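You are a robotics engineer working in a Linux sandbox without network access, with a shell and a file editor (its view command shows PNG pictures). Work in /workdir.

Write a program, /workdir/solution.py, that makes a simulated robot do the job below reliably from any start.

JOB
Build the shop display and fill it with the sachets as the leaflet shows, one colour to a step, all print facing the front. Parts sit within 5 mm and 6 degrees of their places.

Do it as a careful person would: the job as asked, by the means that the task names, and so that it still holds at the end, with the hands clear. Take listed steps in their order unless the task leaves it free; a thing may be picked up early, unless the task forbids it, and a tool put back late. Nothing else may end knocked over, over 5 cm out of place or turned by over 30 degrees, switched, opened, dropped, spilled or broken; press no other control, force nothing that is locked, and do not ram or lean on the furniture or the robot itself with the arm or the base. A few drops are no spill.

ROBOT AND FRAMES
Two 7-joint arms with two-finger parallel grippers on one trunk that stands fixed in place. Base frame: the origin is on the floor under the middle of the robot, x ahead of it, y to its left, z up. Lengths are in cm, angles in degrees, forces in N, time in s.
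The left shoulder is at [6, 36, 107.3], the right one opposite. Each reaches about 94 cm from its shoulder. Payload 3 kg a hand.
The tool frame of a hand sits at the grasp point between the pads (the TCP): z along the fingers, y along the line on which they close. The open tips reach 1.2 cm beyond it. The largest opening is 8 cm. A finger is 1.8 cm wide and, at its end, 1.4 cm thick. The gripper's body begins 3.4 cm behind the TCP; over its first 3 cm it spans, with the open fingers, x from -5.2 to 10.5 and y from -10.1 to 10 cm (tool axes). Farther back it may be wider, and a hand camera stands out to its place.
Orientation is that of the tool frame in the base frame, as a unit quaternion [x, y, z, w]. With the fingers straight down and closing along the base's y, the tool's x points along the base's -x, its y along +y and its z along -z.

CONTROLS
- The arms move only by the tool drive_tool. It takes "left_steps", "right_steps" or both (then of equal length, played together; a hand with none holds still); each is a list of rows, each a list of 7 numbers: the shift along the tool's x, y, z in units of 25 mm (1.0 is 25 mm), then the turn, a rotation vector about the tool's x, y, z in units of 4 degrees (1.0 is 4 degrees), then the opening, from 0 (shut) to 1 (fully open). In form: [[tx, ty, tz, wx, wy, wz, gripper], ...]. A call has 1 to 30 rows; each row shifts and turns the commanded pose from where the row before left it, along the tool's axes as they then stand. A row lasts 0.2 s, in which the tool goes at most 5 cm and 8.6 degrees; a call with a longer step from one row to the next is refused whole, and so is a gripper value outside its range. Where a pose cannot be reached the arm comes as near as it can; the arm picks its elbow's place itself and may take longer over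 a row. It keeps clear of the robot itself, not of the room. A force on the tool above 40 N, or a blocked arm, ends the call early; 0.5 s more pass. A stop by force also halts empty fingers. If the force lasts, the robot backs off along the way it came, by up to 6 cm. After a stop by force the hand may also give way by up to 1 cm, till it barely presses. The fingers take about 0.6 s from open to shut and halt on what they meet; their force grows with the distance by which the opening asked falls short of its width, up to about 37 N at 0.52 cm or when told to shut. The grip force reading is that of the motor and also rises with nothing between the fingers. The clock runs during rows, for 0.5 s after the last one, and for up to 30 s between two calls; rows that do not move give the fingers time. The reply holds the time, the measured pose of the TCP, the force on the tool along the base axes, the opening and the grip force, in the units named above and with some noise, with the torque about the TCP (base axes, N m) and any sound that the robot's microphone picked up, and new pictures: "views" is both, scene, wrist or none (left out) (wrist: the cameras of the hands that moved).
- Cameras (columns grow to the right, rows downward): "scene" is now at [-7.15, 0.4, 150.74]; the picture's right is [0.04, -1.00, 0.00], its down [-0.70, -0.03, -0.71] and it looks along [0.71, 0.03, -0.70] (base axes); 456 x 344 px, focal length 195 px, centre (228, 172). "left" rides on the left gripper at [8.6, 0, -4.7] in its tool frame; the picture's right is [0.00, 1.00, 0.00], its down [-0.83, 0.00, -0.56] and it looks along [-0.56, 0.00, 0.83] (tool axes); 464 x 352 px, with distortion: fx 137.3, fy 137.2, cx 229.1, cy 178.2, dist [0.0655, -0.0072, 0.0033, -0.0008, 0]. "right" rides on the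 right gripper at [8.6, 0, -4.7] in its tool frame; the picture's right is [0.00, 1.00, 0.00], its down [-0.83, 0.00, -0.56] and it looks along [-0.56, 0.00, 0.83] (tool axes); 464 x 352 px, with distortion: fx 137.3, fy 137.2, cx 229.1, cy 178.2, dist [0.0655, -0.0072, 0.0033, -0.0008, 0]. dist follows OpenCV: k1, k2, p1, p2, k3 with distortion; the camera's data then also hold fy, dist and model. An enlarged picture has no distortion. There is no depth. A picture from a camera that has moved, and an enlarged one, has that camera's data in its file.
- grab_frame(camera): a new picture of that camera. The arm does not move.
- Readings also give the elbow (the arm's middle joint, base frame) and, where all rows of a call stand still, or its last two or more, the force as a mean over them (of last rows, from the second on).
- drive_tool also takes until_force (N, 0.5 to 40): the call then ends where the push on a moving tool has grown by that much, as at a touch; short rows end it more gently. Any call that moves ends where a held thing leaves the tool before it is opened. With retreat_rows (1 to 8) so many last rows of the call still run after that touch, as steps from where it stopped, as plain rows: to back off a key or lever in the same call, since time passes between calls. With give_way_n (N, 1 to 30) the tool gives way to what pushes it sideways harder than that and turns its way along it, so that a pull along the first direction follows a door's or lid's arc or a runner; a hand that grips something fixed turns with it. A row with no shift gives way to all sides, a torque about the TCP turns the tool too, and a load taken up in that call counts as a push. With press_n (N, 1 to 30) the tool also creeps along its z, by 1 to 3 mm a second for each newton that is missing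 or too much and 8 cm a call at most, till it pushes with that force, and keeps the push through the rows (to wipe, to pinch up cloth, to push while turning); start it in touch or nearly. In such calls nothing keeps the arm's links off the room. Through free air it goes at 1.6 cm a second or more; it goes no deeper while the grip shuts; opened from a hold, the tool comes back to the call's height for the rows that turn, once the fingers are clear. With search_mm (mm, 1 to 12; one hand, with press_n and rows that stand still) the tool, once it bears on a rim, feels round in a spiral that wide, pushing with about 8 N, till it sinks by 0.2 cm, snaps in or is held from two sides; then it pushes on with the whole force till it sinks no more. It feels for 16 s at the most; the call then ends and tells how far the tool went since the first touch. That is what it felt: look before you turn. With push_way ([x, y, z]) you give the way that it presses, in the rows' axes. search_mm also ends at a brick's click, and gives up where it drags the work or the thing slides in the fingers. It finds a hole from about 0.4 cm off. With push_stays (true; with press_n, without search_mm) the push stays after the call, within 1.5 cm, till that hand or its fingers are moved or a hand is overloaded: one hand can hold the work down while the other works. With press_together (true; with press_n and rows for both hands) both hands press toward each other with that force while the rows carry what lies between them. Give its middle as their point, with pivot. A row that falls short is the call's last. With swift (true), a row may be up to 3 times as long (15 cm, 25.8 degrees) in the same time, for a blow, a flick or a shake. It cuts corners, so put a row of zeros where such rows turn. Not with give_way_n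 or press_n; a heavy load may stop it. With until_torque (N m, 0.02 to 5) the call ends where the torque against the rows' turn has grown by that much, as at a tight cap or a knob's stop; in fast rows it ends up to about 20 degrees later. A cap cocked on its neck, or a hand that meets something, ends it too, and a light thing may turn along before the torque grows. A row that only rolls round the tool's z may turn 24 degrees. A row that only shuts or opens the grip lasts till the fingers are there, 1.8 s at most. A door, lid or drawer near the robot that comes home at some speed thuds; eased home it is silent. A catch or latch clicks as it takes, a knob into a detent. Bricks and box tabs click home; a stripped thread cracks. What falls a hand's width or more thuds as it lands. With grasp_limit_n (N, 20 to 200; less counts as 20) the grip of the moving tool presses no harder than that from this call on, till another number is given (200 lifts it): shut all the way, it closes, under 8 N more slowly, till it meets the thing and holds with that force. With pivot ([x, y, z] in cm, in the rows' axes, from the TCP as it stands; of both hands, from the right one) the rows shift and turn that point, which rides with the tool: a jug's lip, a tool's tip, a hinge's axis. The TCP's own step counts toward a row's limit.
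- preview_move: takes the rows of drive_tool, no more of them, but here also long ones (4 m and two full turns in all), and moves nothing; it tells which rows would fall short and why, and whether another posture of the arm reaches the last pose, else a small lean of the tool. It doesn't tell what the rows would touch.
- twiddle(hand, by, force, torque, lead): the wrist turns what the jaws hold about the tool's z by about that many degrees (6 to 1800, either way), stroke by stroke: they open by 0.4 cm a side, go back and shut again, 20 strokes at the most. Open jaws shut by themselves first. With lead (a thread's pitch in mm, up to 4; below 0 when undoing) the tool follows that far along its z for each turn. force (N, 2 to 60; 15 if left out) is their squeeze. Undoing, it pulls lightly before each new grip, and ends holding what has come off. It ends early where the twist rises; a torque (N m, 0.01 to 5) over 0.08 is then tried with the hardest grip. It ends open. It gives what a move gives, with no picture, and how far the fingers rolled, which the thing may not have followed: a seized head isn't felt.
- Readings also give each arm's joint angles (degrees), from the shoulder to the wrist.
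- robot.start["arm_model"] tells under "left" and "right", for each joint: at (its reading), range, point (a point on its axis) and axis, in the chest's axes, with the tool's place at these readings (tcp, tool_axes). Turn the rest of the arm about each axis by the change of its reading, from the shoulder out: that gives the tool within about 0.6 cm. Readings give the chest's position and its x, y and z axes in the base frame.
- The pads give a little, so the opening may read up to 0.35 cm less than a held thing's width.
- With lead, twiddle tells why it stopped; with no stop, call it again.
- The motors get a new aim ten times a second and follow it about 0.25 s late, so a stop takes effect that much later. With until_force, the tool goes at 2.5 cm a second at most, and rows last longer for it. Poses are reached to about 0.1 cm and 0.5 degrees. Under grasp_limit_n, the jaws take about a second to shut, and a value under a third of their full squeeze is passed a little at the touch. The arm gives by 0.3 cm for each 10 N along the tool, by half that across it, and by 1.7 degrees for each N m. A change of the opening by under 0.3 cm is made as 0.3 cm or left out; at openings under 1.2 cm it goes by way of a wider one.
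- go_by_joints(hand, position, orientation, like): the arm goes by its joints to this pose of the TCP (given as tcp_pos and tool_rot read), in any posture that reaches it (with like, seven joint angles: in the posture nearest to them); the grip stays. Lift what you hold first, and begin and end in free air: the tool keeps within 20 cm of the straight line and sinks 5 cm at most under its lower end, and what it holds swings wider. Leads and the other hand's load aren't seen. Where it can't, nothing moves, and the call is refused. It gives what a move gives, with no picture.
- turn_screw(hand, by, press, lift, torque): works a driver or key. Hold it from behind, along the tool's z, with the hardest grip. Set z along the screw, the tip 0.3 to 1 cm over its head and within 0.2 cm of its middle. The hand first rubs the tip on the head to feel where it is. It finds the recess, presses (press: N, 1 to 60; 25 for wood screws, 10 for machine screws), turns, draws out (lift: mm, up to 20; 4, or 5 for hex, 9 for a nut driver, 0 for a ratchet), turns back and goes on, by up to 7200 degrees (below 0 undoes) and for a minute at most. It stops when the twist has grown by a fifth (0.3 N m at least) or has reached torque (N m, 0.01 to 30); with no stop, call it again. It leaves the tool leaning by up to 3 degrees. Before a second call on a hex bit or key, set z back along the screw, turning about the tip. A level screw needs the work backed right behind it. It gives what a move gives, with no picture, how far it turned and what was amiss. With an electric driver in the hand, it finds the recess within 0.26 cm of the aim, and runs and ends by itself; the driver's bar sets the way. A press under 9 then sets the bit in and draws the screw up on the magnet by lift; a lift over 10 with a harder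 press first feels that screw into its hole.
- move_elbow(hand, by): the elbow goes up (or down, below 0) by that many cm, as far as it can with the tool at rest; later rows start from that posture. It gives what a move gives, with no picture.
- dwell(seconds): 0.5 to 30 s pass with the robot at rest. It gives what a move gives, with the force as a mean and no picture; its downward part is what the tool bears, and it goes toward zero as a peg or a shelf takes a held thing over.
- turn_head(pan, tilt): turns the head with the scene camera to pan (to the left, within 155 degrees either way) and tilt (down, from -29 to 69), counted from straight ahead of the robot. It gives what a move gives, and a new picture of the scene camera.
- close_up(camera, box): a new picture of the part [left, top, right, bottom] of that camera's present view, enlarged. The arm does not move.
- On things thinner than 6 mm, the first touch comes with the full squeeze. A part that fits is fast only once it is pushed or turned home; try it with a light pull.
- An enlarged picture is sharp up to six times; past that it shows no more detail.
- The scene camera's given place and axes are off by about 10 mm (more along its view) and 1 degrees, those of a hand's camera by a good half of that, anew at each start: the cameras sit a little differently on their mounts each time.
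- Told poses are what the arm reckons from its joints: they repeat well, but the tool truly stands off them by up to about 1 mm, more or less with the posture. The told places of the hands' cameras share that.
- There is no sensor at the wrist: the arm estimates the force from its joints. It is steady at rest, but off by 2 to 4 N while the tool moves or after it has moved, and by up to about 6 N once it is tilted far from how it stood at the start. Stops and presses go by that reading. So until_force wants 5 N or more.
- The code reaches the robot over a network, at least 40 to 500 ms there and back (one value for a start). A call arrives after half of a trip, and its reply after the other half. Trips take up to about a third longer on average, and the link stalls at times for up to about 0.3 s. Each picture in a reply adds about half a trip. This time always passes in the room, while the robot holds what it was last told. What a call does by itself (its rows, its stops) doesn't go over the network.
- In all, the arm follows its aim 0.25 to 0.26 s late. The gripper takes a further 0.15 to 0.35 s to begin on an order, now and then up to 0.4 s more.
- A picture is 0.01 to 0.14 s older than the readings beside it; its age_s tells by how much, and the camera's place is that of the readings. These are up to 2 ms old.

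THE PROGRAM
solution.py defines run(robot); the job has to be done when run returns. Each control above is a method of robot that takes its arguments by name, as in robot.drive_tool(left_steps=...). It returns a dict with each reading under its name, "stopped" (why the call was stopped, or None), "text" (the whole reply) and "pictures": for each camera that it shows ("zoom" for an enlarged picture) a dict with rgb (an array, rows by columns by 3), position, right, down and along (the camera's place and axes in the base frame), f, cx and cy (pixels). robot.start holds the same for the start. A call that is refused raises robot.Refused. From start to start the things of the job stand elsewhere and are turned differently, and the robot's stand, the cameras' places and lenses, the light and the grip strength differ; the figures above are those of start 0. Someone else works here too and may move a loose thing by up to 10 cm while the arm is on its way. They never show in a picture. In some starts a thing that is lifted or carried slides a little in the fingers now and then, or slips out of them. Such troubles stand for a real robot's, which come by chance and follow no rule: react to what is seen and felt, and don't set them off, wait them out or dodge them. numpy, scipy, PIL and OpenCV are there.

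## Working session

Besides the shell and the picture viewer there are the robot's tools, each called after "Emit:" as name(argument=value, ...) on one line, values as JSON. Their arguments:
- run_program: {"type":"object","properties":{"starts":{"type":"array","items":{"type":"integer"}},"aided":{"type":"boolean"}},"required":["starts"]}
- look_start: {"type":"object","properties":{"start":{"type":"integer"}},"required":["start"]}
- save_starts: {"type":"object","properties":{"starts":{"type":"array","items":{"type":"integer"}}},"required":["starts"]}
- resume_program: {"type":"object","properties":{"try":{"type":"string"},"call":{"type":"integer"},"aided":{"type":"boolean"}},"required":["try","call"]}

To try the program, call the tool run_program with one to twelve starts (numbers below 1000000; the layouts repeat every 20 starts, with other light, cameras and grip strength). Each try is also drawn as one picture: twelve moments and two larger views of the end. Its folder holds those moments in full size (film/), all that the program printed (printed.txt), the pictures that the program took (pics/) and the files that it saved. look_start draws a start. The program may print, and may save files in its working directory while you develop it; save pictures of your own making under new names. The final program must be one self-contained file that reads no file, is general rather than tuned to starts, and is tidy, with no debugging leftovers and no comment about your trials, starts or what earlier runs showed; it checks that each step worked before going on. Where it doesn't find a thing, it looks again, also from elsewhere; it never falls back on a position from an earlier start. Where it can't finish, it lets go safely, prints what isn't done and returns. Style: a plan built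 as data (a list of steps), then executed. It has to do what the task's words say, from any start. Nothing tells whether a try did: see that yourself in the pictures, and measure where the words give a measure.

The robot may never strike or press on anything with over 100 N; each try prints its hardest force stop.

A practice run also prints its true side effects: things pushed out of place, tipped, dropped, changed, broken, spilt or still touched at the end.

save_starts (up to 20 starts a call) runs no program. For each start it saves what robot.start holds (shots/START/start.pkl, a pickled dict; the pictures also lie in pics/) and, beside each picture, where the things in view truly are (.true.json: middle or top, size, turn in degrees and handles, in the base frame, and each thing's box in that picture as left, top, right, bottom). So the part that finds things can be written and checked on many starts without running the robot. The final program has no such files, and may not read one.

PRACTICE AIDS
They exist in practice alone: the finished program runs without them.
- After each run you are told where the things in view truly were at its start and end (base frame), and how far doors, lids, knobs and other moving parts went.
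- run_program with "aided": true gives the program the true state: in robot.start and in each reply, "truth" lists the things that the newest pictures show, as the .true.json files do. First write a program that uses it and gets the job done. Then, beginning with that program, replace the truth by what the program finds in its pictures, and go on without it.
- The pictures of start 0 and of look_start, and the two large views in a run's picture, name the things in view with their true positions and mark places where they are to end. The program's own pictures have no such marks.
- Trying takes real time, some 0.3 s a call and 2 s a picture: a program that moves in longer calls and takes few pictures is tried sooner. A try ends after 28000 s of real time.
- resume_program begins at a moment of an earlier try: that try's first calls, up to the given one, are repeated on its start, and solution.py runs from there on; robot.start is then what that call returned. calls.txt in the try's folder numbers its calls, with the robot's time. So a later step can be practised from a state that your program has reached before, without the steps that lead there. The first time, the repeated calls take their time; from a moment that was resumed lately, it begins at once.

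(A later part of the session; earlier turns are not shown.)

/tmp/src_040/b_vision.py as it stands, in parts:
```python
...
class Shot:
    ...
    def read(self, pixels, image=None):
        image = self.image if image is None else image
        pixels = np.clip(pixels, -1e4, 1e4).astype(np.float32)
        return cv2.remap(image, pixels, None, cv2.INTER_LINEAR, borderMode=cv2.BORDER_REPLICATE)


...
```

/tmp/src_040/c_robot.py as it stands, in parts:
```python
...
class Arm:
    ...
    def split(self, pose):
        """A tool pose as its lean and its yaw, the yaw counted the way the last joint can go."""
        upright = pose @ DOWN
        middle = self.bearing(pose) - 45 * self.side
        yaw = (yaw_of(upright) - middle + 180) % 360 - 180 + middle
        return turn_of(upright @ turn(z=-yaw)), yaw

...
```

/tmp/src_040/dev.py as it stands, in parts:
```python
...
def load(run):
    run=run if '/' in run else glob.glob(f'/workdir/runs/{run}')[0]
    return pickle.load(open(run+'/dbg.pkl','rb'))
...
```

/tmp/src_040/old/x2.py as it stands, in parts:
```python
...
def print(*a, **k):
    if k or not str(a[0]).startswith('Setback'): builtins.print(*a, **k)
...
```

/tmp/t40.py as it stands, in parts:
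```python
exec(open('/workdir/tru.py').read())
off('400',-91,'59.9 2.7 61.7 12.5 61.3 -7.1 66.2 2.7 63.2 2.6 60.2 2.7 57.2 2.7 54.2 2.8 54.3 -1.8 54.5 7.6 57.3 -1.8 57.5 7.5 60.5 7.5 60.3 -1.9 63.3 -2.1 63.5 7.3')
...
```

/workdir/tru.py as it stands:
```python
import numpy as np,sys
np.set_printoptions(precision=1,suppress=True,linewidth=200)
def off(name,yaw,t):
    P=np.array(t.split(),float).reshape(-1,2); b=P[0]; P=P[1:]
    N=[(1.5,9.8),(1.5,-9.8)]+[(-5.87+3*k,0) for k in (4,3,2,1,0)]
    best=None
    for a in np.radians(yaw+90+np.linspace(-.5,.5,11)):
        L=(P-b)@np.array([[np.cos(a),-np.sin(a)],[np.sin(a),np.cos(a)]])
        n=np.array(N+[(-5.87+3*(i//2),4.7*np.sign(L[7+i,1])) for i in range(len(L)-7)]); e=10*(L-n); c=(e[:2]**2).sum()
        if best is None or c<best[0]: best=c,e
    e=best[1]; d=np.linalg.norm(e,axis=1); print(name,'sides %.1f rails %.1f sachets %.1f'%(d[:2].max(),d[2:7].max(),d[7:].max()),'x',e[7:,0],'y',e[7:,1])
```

View /workdir/pics/ends40.png

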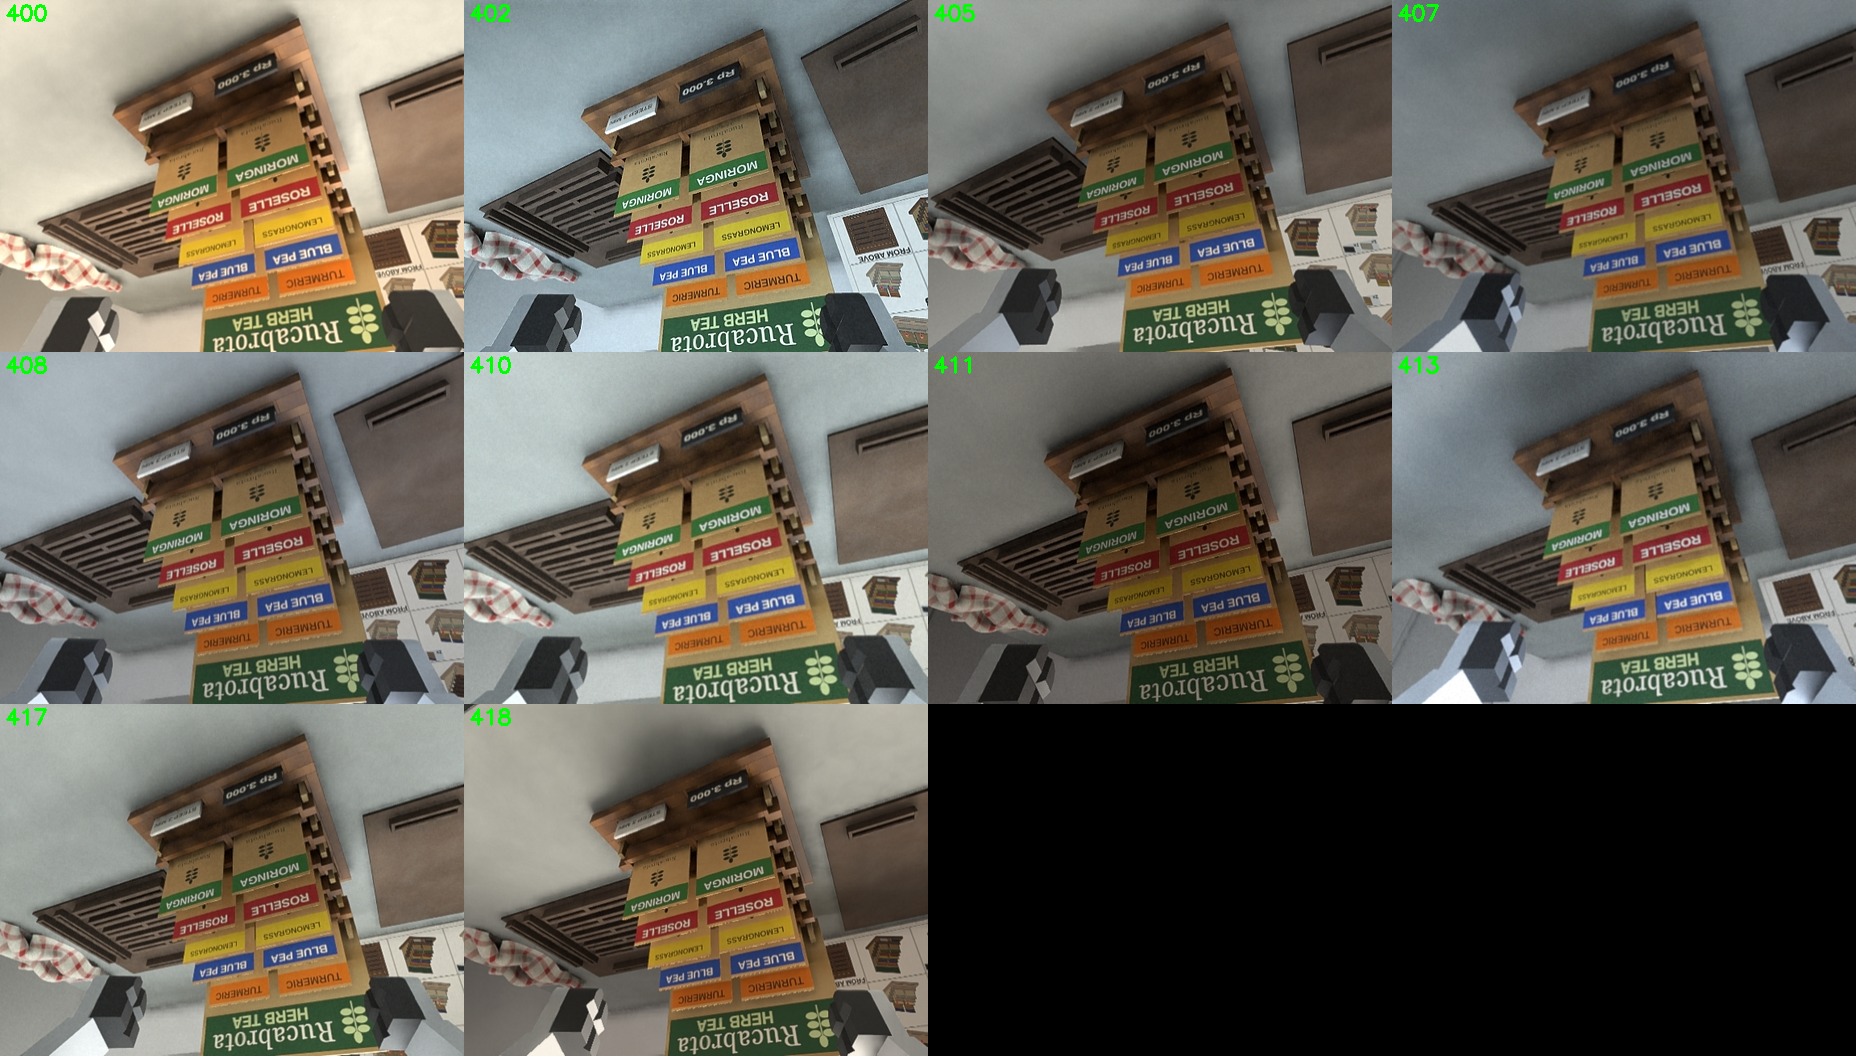

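```bash
cd /workdir && cat > /tmp/t40b.py <<'EOF'
src=open('/workdir/tru.py').read().replace("print(name,'sides %.1f","E.append(e); (name,'sides %.1f")
E=[]; exec(src); exec(open('/tmp/t40.py').read().split('\n',1)[1])
E=np.array(E)
for e in E: print('side x',e[:2,0],'y',e[:2,1],' rail x',e[2:7,0],'y',e[2:7,1])
print('mean',E.mean(0).T); print('sd',E.std(0).T)
EOF
python3 /tmp/t40b.py; python3 - <<'EOF'
import json
t=json.load(open('/workdir/shots/0/pics/000_scene.true.json'))
t=t if isinstance(t,list) else t.get('things',t)
for x in t: print(json.dumps(x)[:260])
EOF
```

```text
side x [1.1 0.9] y [0.3 0.3]  rail x [1.7 1.7 1.7 1.7 1.7] y [ 1.2 -0.4  0.1 -0.5 -0.1]
side x [0.5 0.6] y [ 0.5 -0.1]  rail x [0.8 0.8 0.8 0.6 0.6] y [ 0.8 -0.5 -0.8 -0.2 -0.5]
side x [-0.5 -0.4] y [ 0.2 -0.8]  rail x [-1.3 -1.3 -0.3 -1.3 -1.3] y [ 0.9 -0.5  0.  -0.5  0.1]
side x [ 0.1 -0.1] y [0.7 0.5]  rail x [0.7 0.8 0.7 0.7 0.7] y [ 0.5 -0.7 -0.9 -0.1 -0.3]
side x [-0.3 -0.7] y [1.1 0. ]  rail x [-0.3 -0.3 -0.3 -0.3 -0.3] y [-0.8 -0.9 -1.  -0.1 -0.2]
side x [-0.1  0.1] y [ 0.1 -0.5]  rail x [-0.1 -0.2 -0.4 -0.4 -0.6] y [ 0.1 -0.5 -1.1 -0.7 -1.2]
side x [0.4 0.6] y [ 0.4 -0.6]  rail x [ 0.7  0.7 -0.3  0.7 -0.3] y [ 0.6 -1.2  0.  -0.7 -0.5]
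side x [0.5 0.4] y [ 1.7 -0. ]  rail x [1.1 0.9 0.9 0.7 1.6] y [-1.7 -1.3 -1.8 -1.4 -0.9]
side x [0.4 0.6] y [ 0.5 -0.6]  rail x [1.8 1.7 1.7 1.6 1.6] y [ 0.8 -1.2 -1.1 -1.1 -1. ]
side x [0.5 0.5] y [ 0.9 -0.1]  rail x [0.7 1.7 0.7 0.7 1.7] y [-0.3 -1.2 -1.  -0.9  1.3]
mean [[ 0.3  0.2  0.6  0.7  0.5  0.5  0.5  2.2  2.4  2.5  2.5  2.6  2.6  2.2  2. ]
 [ 0.6 -0.2  0.2 -0.8 -0.8 -0.6 -0.3  0.1 -0.2 -0.  -0.7  0.1 -0.4 -0.6 -0.1]]
sd [[0.5 0.5 0.9 0.9 0.8 0.9 1.1 0.9 0.9 0.9 0.9 0.7 1.  1.3 1.2]
 [0.4 0.4 0.9 0.3 0.6 0.4 0.7 1.2 1.  1.1 1.1 0.7 1.3 0.7 0.7]]
{"name": "display base", "centre": [73.6, 2.7, 73.0], "size": [23.6, 23.5, 2.0], "yaw": -90.0, "tilt": 0, "foot_top_z": [72.0, 74.0], "box": [204, 156, 249, 188]}
{"name": "stepped side", "centre": [71.7, -35.2, 79.0], "size": [0.6, 18.0, 12.9], "yaw": -91.0, "tilt": 0, "foot_top_z": [72.6, 85.5], "box": [291, 147, 300, 186]}
{"name": "stepped side", "centre": [71.6, -39.6, 79.0], "size": [0.6, 18.0, 12.9], "yaw": -91.0, "tilt": 0, "foot_top_z": [72.6, 85.5], "box": [299, 147, 309, 186]}
{"name": "pocket rail", "centre": [78.0, 40.7, 74.0], "size": [21.4, 2.2, 2.8], "yaw": 0.0, "tilt": 0, "foot_top_z": [72.6, 75.4], "box": [155, 149, 168, 177]}
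{"name": "pocket rail", "centre": [78.0, 35.7, 74.0], "size": [21.4, 2.2, 2.8], "yaw": 0.0, "tilt": 0, "foot_top_z": [72.6, 75.4], "box": [164, 150, 176, 178]}
{"name": "pocket rail", "centre": [77.9, 30.7, 74.0], "size": [21.4, 2.2, 2.8], "yaw": 0.0, "tilt": 0, "foot_top_z": [72.6, 75.4], "box": [173, 150, 184, 178]}
{"name": "pocket rail", "centre": [77.9, 25.7, 74.0], "size": [21.4, 2.2, 2.8], "yaw": 0.0, "tilt": 0, "foot_top_z": [72.6, 75.4], "box": [182, 150, 192, 178]}
{"name": "pocket rail", "centre": [77.9, 20.7, 74.0], "size": [21.4, 2.2, 2.8], "yaw": 0.0, "tilt": 0, "foot_top_z": [72.6, 75.4], "box": [191, 150, 200, 178]}
{"name": "moringa sachet", "centre": [73.9, -26.4, 77.8], "size": [8.2, 0.4, 10.5], "yaw": -91.0, "tilt": 3, "foot_top_z": [72.6, 83.1], "box": [272, 158, 289, 167]}
{"name": "moringa sachet", "centre": [66.8, -16.8, 77.8], "size": [8.2, 0.4, 10.5], "yaw": -91.0, "tilt": 3, "foot_top_z": [72.6, 83.1], "box": [255, 166, 273, 178]}
{"name": "roselle sachet", "centre": [77.5, -26.4, 77.8], "size": [8.2, 0.4, 10.5], "yaw": -91.0, "tilt": 3, "foot_top_z": [72.6, 83.1], "box": [271, 154, 288, 164]}
{"name": "roselle sachet", "centre": [70.4, -16.9, 77.8], "size": [8.2, 0.4, 10.5], "yaw": -91.0, "tilt": 3, "foot_top_z": [72.6, 83.1], "box": [255, 162, 272, 173]}
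{"name": "lemongrass sachet", "centre": [63.2, -16.8, 77.8], "size": [8.2, 0.4, 10.5], "yaw": -91.0, "tilt": 3, "foot_top_z": [72.6, 83.1], "box": [256, 171, 274, 183]}
{"name": "lemongrass sachet", "centre": [70.3, -26.3, 77.8], "size": [8.2, 0.4, 10.5], "yaw": -91.0, "tilt": 3, "foot_top_z": [72.6, 83.1], "box": [272, 162, 291, 172]}
{"name": "blue pea sachet", "centre": [66.7, -26.2, 77.8], "size": [8.2, 0.4, 10.5], "yaw": -91.0, "tilt": 3, "foot_top_z": [72.6, 83.1], "box": [273, 167, 292, 179]}
{"name": "blue pea sachet", "centre": [77.6, -17.0, 77.8], "size": [8.2, 0.4, 10.5], "yaw": -91.0, "tilt": 3, "foot_top_z": [72.6, 83.1], "box": [254, 153, 271, 164]}
```

```bash
cd /workdir && cmp solution.py /tmp/solution_040.py && cmp solution.py runs/040_start410/solution.py && echo identical; head -3 runs/040_start410/calls.txt; grep -n -i -E "stop|block|thud|left the|sound" runs/040_start410/calls.txt | head -40; grep -n -i -E "thud|left the" runs/040_start402/calls.txt | head; grep -n -i -E "dlog|dsnap|truth|pickle|open\(|imwrite|trial|practice|debug|#D|TODO" solution.py; grep -n "print(" solution.py; grep -n -E "#" solution.py | grep -v -- '-----' | cut -c1-170
```

```text
identical
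1 0.2 s preview_move
2 4.7 s drive_tool
3 5.1 s preview_move
1953:        print(f"The parts sit within {10 * distance:.1f} mm and {angle:.1f} degrees of their places.")
1978:                print(f"Setback: {trouble}.")
2021:            print("Not done:", "; ".join(name for name, _, _ in PLAN[number:]))
2023:    print("The display is built and filled.")
69:FLOOR = 0.6  # a tray's top and the bottom of every slot, over the table
78:STEPS = [(-5.87 + 3.0 * k, 2.0 + 1.6 * k) for k in range(5)]  # notch in the display: x, height
83:TONGUE = 2.0  # the header's foot hangs this far under its shoulders, between the sides
88:STEP_COLOURS = ("green", "red", "yellow", "blue", "orange")  # from the front, as on the leaflet
89:MOUTHS = {  # how far over its place a part meets each rim that it has to pass
92:FLAT = np.array([1, 1, 0, 0, 0, 2.5])  # the play of a thing that slides on the table
93:SEATED = {  # the play of a part in its slot
220:# Log brightness and two log colour ratios; differences of these hardly depend on the light.
241:        self.subject = None  # set where only one thing is to be fitted to this picture
313:        if thing.kind == "rail":  # from close by, the dark of a pocket is narrower than its mouth
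614:DOWN = turn(y=180)  # fingers down, closing along y, the camera on the near side
616:EMPTY = 0.05  # under this opening nothing is between the fingers
846:IN_HAND = np.array([0.25, 0, 0.25, 0, 2.5, 0])  # the play of a part between the pads
871:        self.ready = ready  # whether the part can go straight to its place in this grip
872:        self.free = free  # the fingers' clearance on their way in
910:        else:  # round the edges of a plate, where no corner of a finger may stand out beyond its far face
941:    if kind == "rail" and wiggle:  # it turns between the fingers, and bears on the rim only while the hand sinks
972:        self.seats = dict(self.holders)  # the parts that sit in a slot: their carrier and place on it
973:        self.built = {}  # the part at each place of the display
974:        self.lost = {}  # the last known pose of each part that has to be searched for
975:        self.unread = set()  # the loose parts of which it is not known where their print is
976:        self.shaken = False  # whether the sachets in the rack may have had a knock
977:        self.rack_home = None  # where the rack stood, if it has been slid
1425:                if arm.move(*[start] * 6, shift(*1.65 * unit(way)) @ start, step=0.07, **pressing):  # eases it loose
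1484:        uphill = turn_of(self.seats[part][1])[0] / 15  # toward the upper corner, if it stands askew
1555:            onto_table = 0.3 if pinch.shallow else 0  # the fingertips are to touch what the plate lies on
1854:        if part.kind == "sachet":  # it takes its rail to the middle, and settles between the barely opened fingers
```

```bash
cd /workdir && grep -n -v -E "drive_tool|preview_move|close_up" runs/040_start410/calls.txt | tail -20; python3 - <<'EOF'
import glob,cv2,numpy as np
d='/workdir/runs/040_start410'
fs=sorted(glob.glob(d+'/pics/*_zoom.png'),key=lambda f:int(f.split('/')[-1].split('_')[0]))
print(len(fs)); sel=fs[-68:-20]
ims=[]
for f in sel:
    im=cv2.resize(cv2.imread(f),(232,176)); cv2.putText(im,f.split('/')[-1][:3],(5,15),0,.5,(0,255,0),1); ims.append(im)
cv2.imwrite('/workdir/pics/seq410.png',np.vstack([np.hstack(ims[i:i+8]) for i in range(0,len(ims),8)]))
EOF
```

```text
5:5 10.2 s turn_head
77:77 145.7 s go_by_joints
203:203 404.7 s go_by_joints
712:712 1486.7 s go_by_joints
188
```

View /workdir/pics/seq410.png

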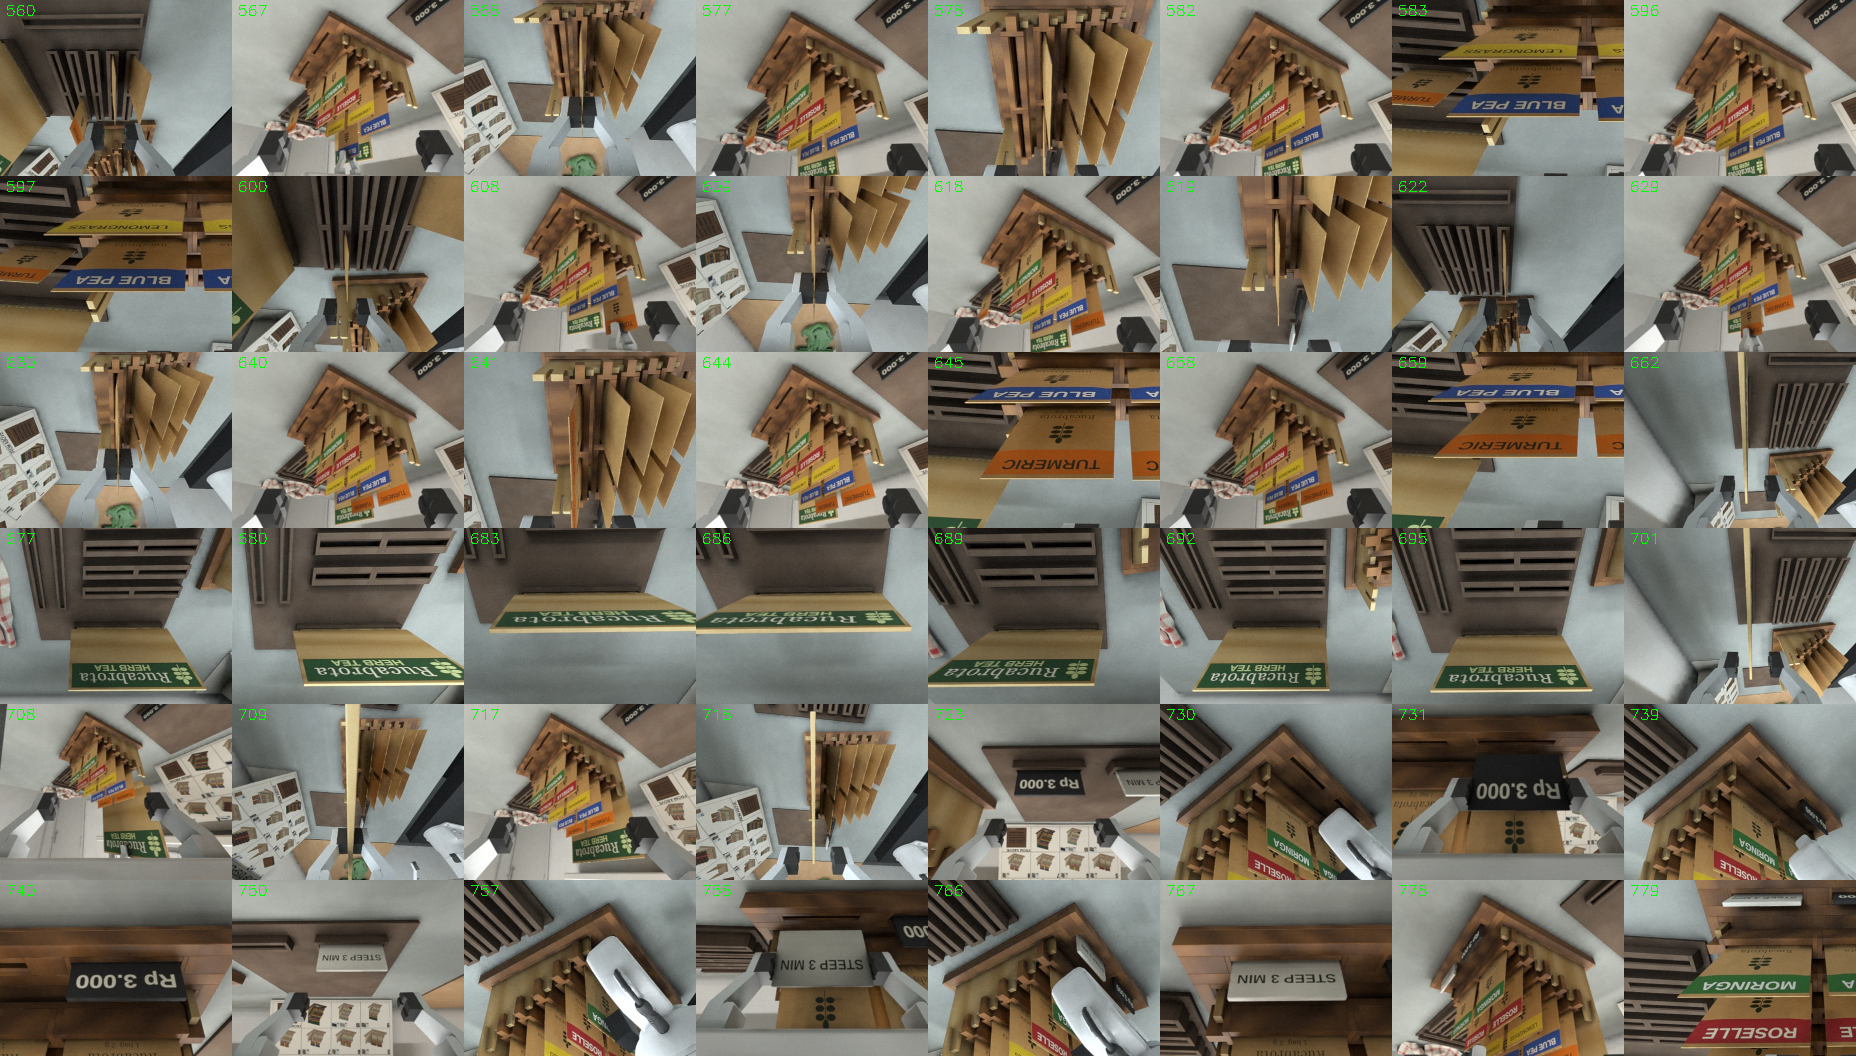

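```bash
cd /workdir && sed -n 698,720p runs/040_start410/calls.txt | tr '\n' ';'; python3 build.py dev; cat src/z_debug.py | head -67; sed -n 63,148p src/e_bench.py
```

```text
698 1448.8 s close_up;699 1453.1 s drive_tool;700 1457.6 s drive_tool;701 1459.3 s drive_tool;702 1461.2 s drive_tool;703 1462.7 s drive_tool;704 1464.2 s drive_tool;705 1464.6 s close_up;706 1465.2 s close_up;707 1469.3 s preview_move;708 1473.3 s drive_tool;709 1473.7 s preview_move;710 1480.6 s drive_tool;711 1482.3 s drive_tool;712 1486.7 s go_by_joints;713 1487.1 s preview_move;714 1492.0 s drive_tool;715 1492.4 s preview_move;716 1499.3 s drive_tool;717 1499.7 s close_up;718 1500.3 s close_up;719 1504.8 s preview_move;720 1507.9 s drive_tool;2137 lines


import sys as _sys, pickle as _pk, time as _tm, traceback as _tb
np.set_printoptions(precision=2, suppress=True, linewidth=250, legacy='1.25')
_D = dict(log=None, t=0, shots=[], new=[], snaps=[], truth={}, job=None, n=0)
def ps(T): return np.r_[T[:3, 3], turn_of(T)]
def dlog(*a):
    if _D['log'] is None: _D['log'] = open('log.txt', 'w')
    print(f"[{_D['t']:.0f} c{_D['n']} s{len(_D['snaps'])}]", *[round(x, 2) if isinstance(x, float) else x for x in a], file=_D['log'], flush=True)
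def dmove(arm, aim, reply, options):
    extra = {k: v for k, v in reply.items() if not k.startswith(('left_', 'right_', 'chest', 'head', 'stopped')) and 'joints allow' not in k and k not in ('t', 'text', 'pictures', 'truth', 'stopped')}
    dlog('  mv', arm.name[0], aim[:3, 3], 'err', arm.pose[:3, 3] - aim[:3, 3], round(gap(aim, arm.pose)[1], 1), 'F', arm.force, 'w', arm.width, 'q', arm.joints.astype(int), *(['STOP', reply['stopped'].split(';')[0][11:150].replace('the force on the tool changed by as much as was asked', 'touch')] if reply['stopped'] else []), *(['EXTRA', extra] if extra else []))
def djob(job): _D['job'] = job
def dshot(shot, reply):
    shot.number = len(_D['shots']); _D['new'].append(shot)
    _D['shots'].append(dict(camera=shot.camera, pic={k: v for k, v in reply['pictures']['zoom'].items() if k != 'rgb'}, robot=[(p.pose, p.boxes) for p in shot.robot_parts],
                            jpg=cv2.imencode('.jpg', shot.rgb, [cv2.IMWRITE_JPEG_QUALITY, 96, cv2.IMWRITE_JPEG_SAMPLING_FACTOR, cv2.IMWRITE_JPEG_SAMPLING_FACTOR_444])[1]))
    if 'truth' in reply:
        if _D.get('tt') != _D['t']: _D['truth'] = {}
        _D['tt'] = _D['t']
        _D['truth'].update({tuple(t['centre']): t for t in reply['truth']})
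def dtruth(part):
    l = [t for t in _D['truth'].values() if part.kind in t['name']]
    if not l or part.pose is None: return ''
    t = min(l, key=lambda t: np.linalg.norm(part.centre - t['centre']))
    return f"<{part.kind} est-true {part.centre - t['centre']} yaw {t['yaw']} tilt {t['tilt']}>"
def dsnap(tag, **more):
    j = _D['job']; ix = {t: i for i, t in enumerate(j.scene)}
    _D['snaps'].append(dict(more, step=_D.get('step'), lost={ix[p]: T for p, T in j.lost.items()}, extra=dict(rack_home=j.rack_home, shaken=j.shaken), unread=[ix[p] for p in j.unread], keep=[(k.pose, k.boxes) for k in j.keep_out], aims={a.name: a.aim for a in j.arms}, lens=dict(j.cameras.lenses['scene'], rgb=None), tag=tag, t=_D['t'], call=_D['n'], shots=[(s.number, s.slack) for s in _D['new']], mounts=dict(j.cameras.mounts), truth=list(_D['truth'].values()),
        things=[(t.kind, t.colour, None if t.pose is None else t.pose.copy()) for t in j.scene], seats={ix[p]: (ix[c], T) for p, (c, T) in j.seats.items()}, built={k: ix[p] for k, p in j.built.items()},
        arms={a.name: (a.pose, a.width, ix.get(a.held), a.in_hand, a.opening) for a in (j.left, j.right)}))
    _D['new'] = []
def dskip(number):
    if _D.get('resume') and number == 0:
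        j = _D['job']; s = _D['resume']; sc = j.scene
        for t, (kind, colour, pose) in zip(sc, s['things']): t.dress(colour); t.pose = pose
        j.seats = {sc[p]: (sc[c], T) for p, (c, T) in s['seats'].items()}; j.built = {k: sc[p] for k, p in s['built'].items()}
        j.lost = {sc[p]: T for p, T in s['lost'].items()}
        j.keep_out = [Thing('obstacle', p, boxes=[(b, 'white') for b in bs]) for p, bs in s['keep']]
        j.cameras.mounts.update(s['mounts']); j.cameras.lenses['scene'] = dict(s['lens'], rgb=j.cameras.lenses['scene']['rgb'])
        for k, v in s.get('extra', {}).items(): setattr(j, k, v)
        for a in j.arms:
            _, _, h, a.in_hand, a.opening = s['arms'][a.name]; a.held = None if h is None else sc[h]; a.aim = s['aims'][a.name]
            a.read(j.robot.drive_tool(**{a.name + '_steps': a.rows([a.aim])}))
    if _D.get('resume') and number < _D['resume']['step']: return True
    if number > _D.get('last', 99): return True
    _D['step'] = number; dlog('STEP', number, PLAN[number][0]); dsnap('step')
class _Robot:
    def __init__(s, r): s._r = r; s.start = _D.get('start') or r.start; s.Refused = r.Refused
    def __getattr__(s, n):
        def f(**k):
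            _D['n'] += 1
            r = getattr(s._r, n)(**k)
            _D['t'] = r.get('t', _D['t']); return r
        return f
_run = run
def run(robot):
    t0 = _tm.time()
    try: _run(_Robot(robot))
    except BaseException:
        dlog('CRASH', ' < '.join(f'{f.name}:{f.lineno}' for f in _tb.extract_tb(_sys.exc_info()[2])[::-1]), repr(_sys.exc_info()[1])); print(_tb.format_exc()[-90:])
    finally:
        dlog('END real', _tm.time() - t0, 'cpu', _tm.process_time())
        try:
            j = _D['job']; j.cameras.shoot('scene', np.r_[outline(j.base), carry(j.base.pose, [(9, 0, 28)])], 2); j.overview(); dsnap('end')
        except BaseException: pass
        _pk.dump(dict(shots=_D['shots'], snaps=_D['snaps'], start=_D.get('start') or robot.start), open('dbg.pkl', 'wb'))
    def path_room(self, arm, poses, opening=None):
        """The least clearance of the hand and its load over some tool poses."""
        other = arm.partner
        others = [t for t in self.scene if t is not arm.held] + self.keep_out + other.outline()[:1]
        hand = hand_at(arm.pose, max(arm.width, arm.opening) if opening is None else opening)
        least = np.inf
        for pose in poses:
            hand.pose = pose
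            least = min(least, room(hand, others))
            if arm.held:
                arm.held.pose = pose @ arm.in_hand
                least = min(least, room(arm.held, others))
            if least < 0:
                break
        arm.stands_at(arm.pose)
        return least

    def jaw_room(self, part, pose, opening):
        """How far all other parts are from being between the fingers."""
        jaws = Thing("obstacle", pose, boxes=[box(0.9, opening / 2, (-3.4, TIP), "robot")])
        return room(jaws, [other for other in self.parts if other is not part])

    def route(self, arm, target, then=()):
        """The lowest free way to a target that the arm can follow: up, straight across or round the front, and down."""
        lowest, detours = max(arm.aim[2, 3], target[2, 3]), [0, 4, 8, 12]
        for cost, detour in itertools.product(np.arange(0, 48, 1.5), tuple(detours)):
            height = lowest + cost - 1.5 * detour
            if detour not in detours or height < lowest:
                continue
            over = [arm.drawn_in(shift(z=height - pose[2, 3]) @ pose, 71.3) for pose in (arm.aim, target)]
            if detour:
                over[1:1] = [shift(min(over[0][0, 3], over[1][0, 3]) - detour - pose[0, 3]) @ pose for pose in over]
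            across = over[:1] + [pose for pair in zip(over, over[1:]) for pose in arm.between(*pair, 2.0, 10.0)]
            ends = [self.path_room(arm, [pose]) for pose in (over[0], over[-1])]
            if min(ends) > 0.4 and self.path_room(arm, across[1:-1]) > min(1.5, 2 * min(ends)):
                if arm.can_follow([*over, target, *then]):
                    return [*over, target]
                detours.remove(detour)
        return []

    def travel(self, arm, target):
        route = self.route(arm, target)
        if not route and not arm.partner.held:
            self.park(arm.partner)
            route = self.route(arm, target)
        if not route:
            raise Trouble(f"the {arm.name} hand finds no way")
        arm.glide(*route, step=2.5 if arm.held else 3.0)

    def hover(self, arm, target):
        """Goes to a pose in free air, or as near to it as reach and room allow."""
        other = arm.partner
        if not other.held and clearance(hand_at(arm.drawn_in(target), OPEN), hand_at(other.pose, OPEN)) < 2:
            self.park(other)
        for rise in range(30):
            pose = arm.drawn_in(shift(z=rise) @ target)
            if self.path_room(arm, [pose]) > 2:
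                break
        if gap(arm.pose, pose)[0] > 1.5 or gap(arm.pose, pose)[1] > 5:
            self.travel(arm, pose)

    def park(self, arm):
        """Takes a hand aside, and its arm back to an easy posture."""
        place = shift(52, 62 * arm.side, 104) @ DOWN
        if gap(arm.pose, place)[0] > 1.5:
            route = self.route(arm, place) or self.route(arm, shift(y=50 * arm.side - arm.aim[1, 3]) @ arm.aim)[:-1]
            if route:
                arm.glide(*route)
        if gap(arm.pose, place)[0] > 1.5:
            arm.move(shift(-5, 0, max(TABLE + 40 - arm.aim[2, 3], 0)) @ arm.aim, until_force=15)
        if arm.wound_up() or gap(arm.pose, place)[0] > 1.5:
            arm.swing_to(place)

    def view(self, arm, *aspect):
        arm.opening = OPEN
        self.hover(arm, arm.viewing(*aspect))

    def watch(self, arm, busy):
        """Sets a free hand's camera beside the display, well clear of the other hand at work in a given pose."""
        for yaw, distance in ((52, 38), (55, 42), (60, 46), (68, 50), (75, 56)):
            aspect = carry(self.base.pose, (0, 0, 9)), -yaw * arm.side, 60, distance, 20
            hand = hand_at(arm.viewing(*aspect), OPEN)
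            if all(clearance(hand, hand_at(shift(z=z) @ busy, OPEN)) > 5 for z in (0, 8)):
                break
        dlog("watch", yaw, distance)  #D
        self.view(arm, *aspect)
```

Emit:
run_program(starts=[410], aided=true)

```text
start 410: the program ran to its end; ended at 1629 s after 779 calls; force stops 0; side effects: none; picture: runs/041_start410/film.png
truly, at the start (base frame, cm): display base middle [63.6, -1.6, 73.0], turned -85.0 degrees; stepped side middle [61.3, -40.3, 79.0], turned -90.0 degrees; stepped side middle [61.3, -44.7, 79.0], turned -90.0 degrees; pocket rail middle [68.3, 36.0, 74.0], turned 0.0 degrees; pocket rail middle [68.3, 31.0, 74.0], turned 0.0 degrees; pocket rail middle [68.3, 26.0, 74.0], turned 0.0 degrees; pocket rail middle [68.3, 21.0, 74.0], turned 0.0 degrees; pocket rail middle [65.9, 15.0, 74.0], turned -6.0 degrees; moringa sachet middle [63.3, -31.4, 77.8], turned -90.0 degrees; moringa sachet middle [56.1, -22.0, 77.8], turned -90.0 degrees; roselle sachet middle [66.9, -31.4, 77.8], turned -90.0 degrees; roselle sachet middle [59.7, -22.0, 77.8], turned -90.0 degrees; lemongrass sachet middle [52.5, -22.0, 77.8], turned -90.0 degrees; lemongrass sachet middle [59.7, -31.4, 77.8], turned -90.0 degrees; blue pea sachet middle [56.1, -31.4, 77.8], turned -90.0 degrees; blue pea sachet middle [66.9, -22.0, 77.8], turned -90.0 degrees
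truly, at the end (base frame, cm): display base middle [54.3, -2.3, 73.0], turned -85.0 degrees; stepped side middle [54.8, 7.7, 79.0], turned -85.0 degrees; stepped side middle [56.7, -12.0, 79.0], turned -85.0 degrees; pocket rail middle [60.3, -1.8, 82.4], turned -85.0 degrees; pocket rail middle [57.4, -2.0, 80.8], turned -85.0 degrees; pocket rail middle [54.4, -2.3, 79.2], turned -85.0 degrees; pocket rail middle [51.4, -2.6, 77.6], turned -85.0 degrees; pocket rail middle [48.4, -2.8, 76.0], turned -85.0 degrees; moringa sachet middle [49.0, -7.4, 80.4], turned -85.0 degrees; moringa sachet middle [48.2, 1.8, 80.4], turned -85.0 degrees; roselle sachet middle [52.0, -7.3, 82.0], turned -85.0 degrees; roselle sachet middle [51.1, 2.2, 82.0], turned -85.0 degrees; lemongrass sachet middle [54.1, 2.3, 83.6], turned -85.0 degrees; lemongrass sachet middle [55.0, -7.0, 83.6], turned -85.0 degrees; blue pea sachet middle [58.0, -6.6, 85.2], turned -85.0 degrees; blue pea sachet middle [57.1, 2.8, 85.2], turned -85.0 degrees
Setback: the rail slipped out of the fingers.
Setback: the rail slipped out of the fingers.
The parts sit within 2.8 mm and 2.7 degrees of their places.
The display is built and filled.
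```

```bash
cd /workdir && cp /tmp/solution_040.py solution.py; awk '/STEP.*price tag/,/STEP.*straighten the red/' runs/041_start410/log.txt | grep -E "STEP|mv l|unwound|STOP" | cut -c1-230
```

```text
[1335 c646 s113] STEP 32 set in the price tag
[1349 c650 s114]   mv l [53.11 20.5  80.4 ] err [-0.12 -0.04  0.03] 0.2 F [ 0.   0.6 -0.5] w 7.96 q [-139  -24  164  147   19  -11    8]
[1351 c652 s115]   mv l [53.12 20.58 80.4 ] err [-0.13 -0.04  0.07] 0.4 F [-0.1  0.5 -0.7] w 7.96 q [-139  -24  164  147   18  -12    8]
[1354 c653 s115]   mv l [53.09 20.57 75.9 ] err [-0.02 -0.05  0.04] 0.3 F [-1.6 -0.7 -1.3] w 7.96 q [-137  -33  157  145   -8  -18   34]
[1356 c654 s115]   mv l [53.09 20.57 75.9 ] err [-0.01 -0.05  0.05] 0.3 F [-1.5 -0.6 -1.2] w 6.96 q [-137  -33  157  145   -8  -18   34]
[1359 c655 s115]   mv l [53.09 20.57 79.1 ] err [-0.06 -0.04  0.03] 0.3 F [ 0.1  1.2 -1.1] w 6.96 q [-135  -27  155  147   -9  -14   33]
[1364 c657 s115]   mv l [43.52  1.73 78.65] err [ 0.02 -0.02  0.11] 0.4 F [-1.4  1.5 -2.4] w 6.96 q [-89 -34 142 141  21   0  44]
[1369 c660 s116]   mv l [43.68  1.67 77.96] err [-0.03 -0.02  0.04] 0.2 F [-0.7 -0.5 -1.7] w 6.96 q [-84 -38 137 138  19   7  46]
[1374 c661 s116]   mv l [43.7   1.78 76.59] err [ 0.02 -0.04  0.12] 0.4 F [ 3.3  0.1 -1. ] w 6.96 q [-93 -37 146 139  22  -2  44]
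[1376 c662 s116]   mv l [43.7   1.78 75.69] err [ 0.03 -0.07  0.25] 0.1 F [ 0.9  0.1 -1.6] w 6.96 q [-94 -38 147 139  22  -2  44] STOP row 4 (left hand): touch
[1377 c663 s116]   mv l [43.73  1.71 75.94] err [-0.08  0.01  0.01] 0.0 F [-0.4 -0.3 -1.8] w 7.96 q [-94 -38 147 139  22  -2  44]
[1379 c664 s116]   mv l [43.73  1.71 78.94] err [-0.12  0.03 -0.04] 0.1 F [-1.9  1.3 -2.1] w 7.96 q [-89 -34 142 141  21   0  43]
[1380 c665 s116]   mv l [43.73  1.71 82.94] err [-0.1   0.1  -0.04] 0.3 F [-0.9  0.1 -2.8] w 7.96 q [-80 -29 132 143  20   5  43]
[1380 c667 s117] STEP 33 set in the steeping tag
[1396 c671 s118]   mv l [ 52.  62. 104.] err [ 0.17  0.2  -0.32] 0.5 F [-2.  -0.1 -1.2] w 7.96 q [-34   0   5 124   0  56 -29]
[1397 c672 s118]   mv l [ 52.  62. 104.] err [ 0.17  0.16 -0.3 ] 0.5 F [-2.2 -0.1 -0.9] w 7.96 q [-34   0   5 124   0  56 -29]
[1398 c673 s118]   mv l [ 52.  62. 104.] err [ 0.03 -0.02 -0.03] 0.4 F [ 0.4  0.2 -2. ] w 7.96 q [-34  -1   5 125   0  56 -29]
[1408 c677 s118]   mv l [53.11 31.59 80.41] err [ 0.18  0.04 -0.01] 0.2 F [-1.1 -0.6 -1.4] w 7.96 q [ -31   25   26  137 -111    7  100]
[1410 c679 s119]   mv l [53.02 31.47 80.41] err [0.09 0.02 0.  ] 0.1 F [-0.3 -0.5 -2.1] w 7.96 q [ -31   24   25  137 -109    7   98]
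[1413 c680 s119]   mv l [52.99 31.46 75.9 ] err [ 0.1  -0.02 -0.01] 0.4 F [ 0.9  1.7 -0.7] w 7.96 q [ -38   35   33  134 -122   15  106]
[1415 c681 s119]   mv l [52.99 31.46 75.9 ] err [ 0.09  0.02 -0.02] 0.4 F [ 0.6  1.3 -0.7] w 6.96 q [ -38   35   33  134 -122   15  106]
[1418 c682 s119]   mv l [52.99 31.46 79.1 ] err [ 0.04  0.04 -0.04] 0.4 F [-0.2  0.4 -2.9] w 6.96 q [ -38   29   32  136 -115   11  102]
[1424 c684 s119]   mv l [44.68 -8.19 78.58] err [ 0.17 -0.02 -0.08] 0.3 F [-0.2  1.6 -1.1] w 6.96 q [ -14   74   72  118 -108   75  114]
[1430 c687 s120]   mv l [44.74 -8.25 77.86] err [ 0.12  0.12 -0.05] 0.3 F [-0.8 -0.4 -1.4] w 6.96 q [ -10   74   71  115 -104   79  111]
[1434 c688 s120]   mv l [44.65 -8.23 76.56] err [ 0.07  0.04 -0.09] 0.3 F [-3.9 -1.4 -1.4] w 6.96 q [ -13   76   69  118 -110   74  115]
[1436 c689 s120]   mv l [44.65 -8.23 75.66] err [0.04 0.01 0.21] 0.3 F [-2.3  2.3  7.1] w 6.96 q [ -12   76   69  117 -110   74  115]
[1438 c690 s120]   mv l [44.65 -8.23 75.66] err [0.03 0.01 0.22] 0.4 F [ 0.4  0.7 -0.1] w 7.96 q [ -12   76   69  117 -110   74  115]
[1439 c691 s120]   mv l [44.65 -8.23 78.66] err [ 0.02  0.04 -0.04] 0.4 F [-0.9  0.9 -2.3] w 7.96 q [ -13   73   71  119 -107   75  114]
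[1441 c692 s120]   mv l [44.65 -8.23 82.66] err [-0.01  0.09 -0.1 ] 0.4 F [-2.4  0.1 -1.4] w 7.96 q [ -15   71   76  120 -103   77  113]
[1441 c694 s121] STEP 34 draw the hands back
[1455 c698 s122]   mv l [ 51.39  56.15 104.  ] err [-0.25  0.08 -0.04] 0.3 F [-0.9  0.1 -1.3] w 7.96 q [-105   80  109  126  -71   97   24]
[1457 c699 s122]   mv l [ 52.  62. 104.] err [-0.22  0.1  -0.06] 0.1 F [-0.4 -2.  -0.3] w 7.96 q [-105   79  107  119  -72  100   16]
[1462 c700 s122] unwound left [-40.9  -1.5  11.3 125.    0.3  56.5 -30. ]
[1462 c700 s122] STEP 35 straighten the green sachets
[1467 c702 s123]   mv l [39.87 16.03 98.4 ] err [ 0.2   0.03 -0.08] 0.1 F [-1.8 -0.3 -2.1] w 7.96 q [  2 -28  31 163  45  29 -56]
[1493 c715 s125] STEP 36 straighten the red sachets
```

```bash
cd /workdir && python3 - <<'EOF'
import glob
for f in sorted(glob.glob('runs/0[2-4]*/log.txt')):
    step=''
    for l in open(f):
        if '] STEP' in l: step=l.split('STEP')[1].strip()
        if 'STOP' in l and 'touch' not in l and 'left the tool' not in l: print(f[5:-8],step,'|',l.strip()[:300])
EOF
for d in runs/03[3-8]_*/ runs/041*/; do [ -f $d/log.txt ] && echo $d && awk '/STEP.*steeping tag/,/STEP.*straighten the red/' $d/log.txt | grep -E "mv l|unwound" | tail -5 | sed -E 's/err.*w [0-9.]+//' | cut -c1-130; done
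```

```text
024_start6 6 draw the base within reach | [100 c69 s15]   mv l [49.13 11.68 75.33] err [16.4   0.15 -0.1 ] 0.4 F [ 0.2  1.1 -0.1] w 8.01 q [  7  44  10 107 -90  14 101] STOP row 8 (left hand): the force on the tool passed its limit at 40 N (the readings are from after the stop) EXTRA {'stops so far': '1, the hardest at 40 N'}
029_start12 6 draw the base within reach | [100 c68 s15]   mv l [47.03 -7.29 75.25] err [ 8.07  0.03 -0.01] 0.4 F [-1.6 -2.  -1.3] w 7.99 q [ 14  50  30 104 -88  37 111] STOP row 9 (left hand): the force on the tool passed its limit at 40 N (the readings are from after the stop) EXTRA {'stops so far': '1, the hardest at 40 N'}
runs/033_start200/
[1123 c627 s117]   mv l [50.92 -2.48 75.62]  q [ -9  56  52 117 -99  48 108]
[1125 c628 s117]   mv l [50.92 -2.48 75.62]  q [-10  56  52 117 -99  48 108]
[1126 c629 s117]   mv l [50.92 -2.48 78.62]  q [-11  52  54 118 -95  48 106]
[1127 c630 s117]   mv l [50.92 -2.48 82.62]  q [-15  48  59 120 -91  49 103]
[1134 c634 s119]   mv l [46.76 20.65 98.41]  q [-89  63 103 151 -70  52  11]
runs/033_start205/
[1100 c649 s118]   mv l [46.6   2.42 75.66]  q [ 86  43 -31 130  68   1  -4]
[1102 c650 s118]   mv l [46.6   2.42 75.66]  q [ 86  43 -31 130  67   1  -4]
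[1104 c651 s118]   mv l [46.6   2.42 78.66]  q [ 92  40 -38 133  63   4   0]
[1105 c652 s118]   mv l [46.6   2.42 82.66]  q [101  37 -48 136  56   9   5]
[1111 c656 s120]   mv l [42.53 25.5  98.42]  q [ 144   42 -127  161   64   51  -84]
runs/033_start206/
[1232 c727 s131]   mv l [43.87  5.36 78.6 ]  q [ 67  36 -14 119 136 -16 -80]
[1233 c728 s131]   mv l [43.87  5.36 82.6 ]  q [ 62  30  -9 120 136 -21 -83]
[1246 c745 s134]   mv l [ 38.87   5.36 112.  ] : joint 5, 6 at its end (1 is at the shoulder); short by 2.1 cm and 0.0 degrees)'}
[1251 c746 s134] unwound left [-19.1  -1.3 -10.3 125.   -0.5  56.3 -29.2]
[1255 c748 s134]   mv l [41.54 28.88 98.4 ]  q [ 11 -31  -3 167  24  31 -62]
runs/033_start210/
[1026 c595 s114]   mv l [ 51.38  56.12 104.  ]  q [-105   80  109  126  -71   98   24]
[1027 c596 s114]   mv l [ 52.  62. 104.]  q [-105   80  107  118  -72  100   16]
[1032 c597 s114] unwound left [-39.9  -1.2  10.4 124.7   0.3  56.7 -29.4]
[1037 c599 s114]   mv l [39.76 15.74 98.41]  q [  4 -29  31 163  44  29 -54]
[1038 c600 s114]   mv l [39.76 15.74 98.41]  q [  4 -29  30 163  44  29 -55]
runs/033_start213/
[1180 c685 s123]   mv l [49.82 -0.99 75.67]  q [ 92  52 -40 121  73  10  -8]
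[1182 c686 s123]   mv l [49.82 -0.99 75.67]  q [ 92  52 -40 121  73  10  -8]
[1183 c687 s123]   mv l [49.82 -0.99 78.67]  q [ 95  49 -44 124  69  12  -5]
[1184 c688 s123]   mv l [49.82 -0.99 82.67]  q [100  45 -51 127  62  16   0]
[1190 c692 s125]   mv l [46.09 21.49 98.42]  q [ 144   31 -124  154   59   42  -77]
runs/033_start214/
runs/033_start217/
[1147 c627 s116]   mv l [46.66  2.54 75.64]  q [ 91  45 -36 130  68   4   1]
[1149 c628 s116]   mv l [46.66  2.54 75.64]  q [ 91  45 -36 130  67   4   1]
[1151 c629 s116]   mv l [46.66  2.54 78.64]  q [ 96  43 -42 132  63   7   5]
[1152 c630 s116]   mv l [46.66  2.54 82.64]  q [104  39 -51 136  56  11  10]
[1159 c634 s118]   mv l [42.16 26.33 98.41]  q [ 149   39 -134  162   60   46  -83]
runs/033_start218/
[1215 c637 s118]   mv l [ 54.93 -12.29  75.79]  q [ 67  50 -22 103  -7  15  61]
[1217 c638 s118]   mv l [ 54.93 -12.29  75.79]  q [ 66  50 -22 103  -7  15  61]
[1219 c639 s118]   mv l [ 54.93 -12.29  78.79]  q [ 67  46 -22 104  -7  17  60]
[1220 c640 s118]   mv l [ 54.93 -12.29  82.79]  q [ 68  41 -23 106  -8  20  59]
[1227 c644 s120]   mv l [50.66 11.02 98.44]  q [ 50  -5 -21 145  15  22 -36]
runs/034_start206/
runs/036_start301/
[1222 c651 s122]   mv l [50.22 -2.77 75.58]  q [ -12   59   56  117 -101   52  110]
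[1224 c652 s122]   mv l [50.22 -2.77 75.58]  q [ -12   59   56  117 -101   52  110]
[1225 c653 s122]   mv l [50.22 -2.77 78.58]  q [-13  55  58 119 -98  53 109]
[1226 c654 s122]   mv l [50.22 -2.77 82.58]  q [-17  52  63 121 -93  54 106]
[1234 c658 s124]   mv l [45.96 20.9  98.42]  q [-90  68 103 153 -72  56  13]
runs/036_start303/
[1102 c634 s117]   mv l [50.54 -2.54 75.61]  q [-10  56  53 117 -99  50 109]
[1103 c635 s117]   mv l [50.54 -2.54 75.61]  q [-10  56  53 117 -99  50 109]
[1104 c636 s117]   mv l [50.54 -2.54 78.61]  q [-12  53  55 119 -96  50 108]
[1106 c637 s117]   mv l [50.54 -2.54 82.61]  q [-15  49  60 121 -91  51 104]
[1112 c641 s119]   mv l [46.24 20.94 98.43]  q [-90  64 103 152 -70  54  12]
runs/036_start306/
[1199 c665 s119]   mv l [44.    6.24 82.75]  q [ 60  29  -8 122 133 -21 -82]
[1212 c683 s122]   mv l [44.   50.   82.75]  q [  56   24  -65  152  110   23 -108]
[1225 c684 s122]   mv l [ 39.01  50.03 112.  ]  q [-25 -49   0 160  12  48 -32]
[1227 c685 s122] unwound left [-29.4  -1.3  -0.1 125.    0.2  56.3 -29.7]
[1231 c687 s122]   mv l [41.78 29.69 98.39]  q [  2 -31   6 167  31  33 -68]
runs/036_start309/
[1051 c591 s112]   mv l [47.09 -2.41 75.67]  (left hand): touch
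[1052 c592 s112]   mv l [47.19 -2.43 75.9 ]  q [ 90  47 -36 126  45   5  24]
[1054 c593 s112]   mv l [47.19 -2.43 78.9 ]  q [ 95  43 -41 128  43   8  25]
[1055 c594 s112]   mv l [47.19 -2.43 82.9 ]  q [101  40 -48 131  39  12  27]
[1061 c598 s114]   mv l [42.51 21.39 98.41]  q [ 161   32 -137  161   56   39  -73]
runs/036_start319/
[1239 c715 s124]   mv l [46.43 -7.8  75.72]  q [  -5   61   57  115 -100   58  115]
[1241 c716 s124]   mv l [46.43 -7.8  75.72]  q [  -5   61   57  115 -100   57  115]
[1242 c717 s124]   mv l [46.43 -7.8  78.72]  q [ -7  57  60 117 -97  58 114]
[1243 c718 s124]   mv l [46.43 -7.8  82.72]  q [-10  54  64 119 -92  59 111]
[1249 c722 s126]   mv l [41.92 16.12 98.41]  q [-83  70 105 156 -76  59  23]
runs/037_start206/
runs/037_start301/
runs/038_start206/
runs/038_start301/
runs/041_start410/
[1441 c692 s120]   mv l [44.65 -8.23 82.66]  q [ -15   71   76  120 -103   77  113]
[1455 c698 s122]   mv l [ 51.39  56.15 104.  ]  q [-105   80  109  126  -71   97   24]
[1457 c699 s122]   mv l [ 52.  62. 104.]  q [-105   79  107  119  -72  100   16]
[1462 c700 s122] unwound left [-40.9  -1.5  11.3 125.    0.3  56.5 -30. ]
[1467 c702 s123]   mv l [39.87 16.03 98.4 ]  q [  2 -28  31 163  45  29 -56]
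```

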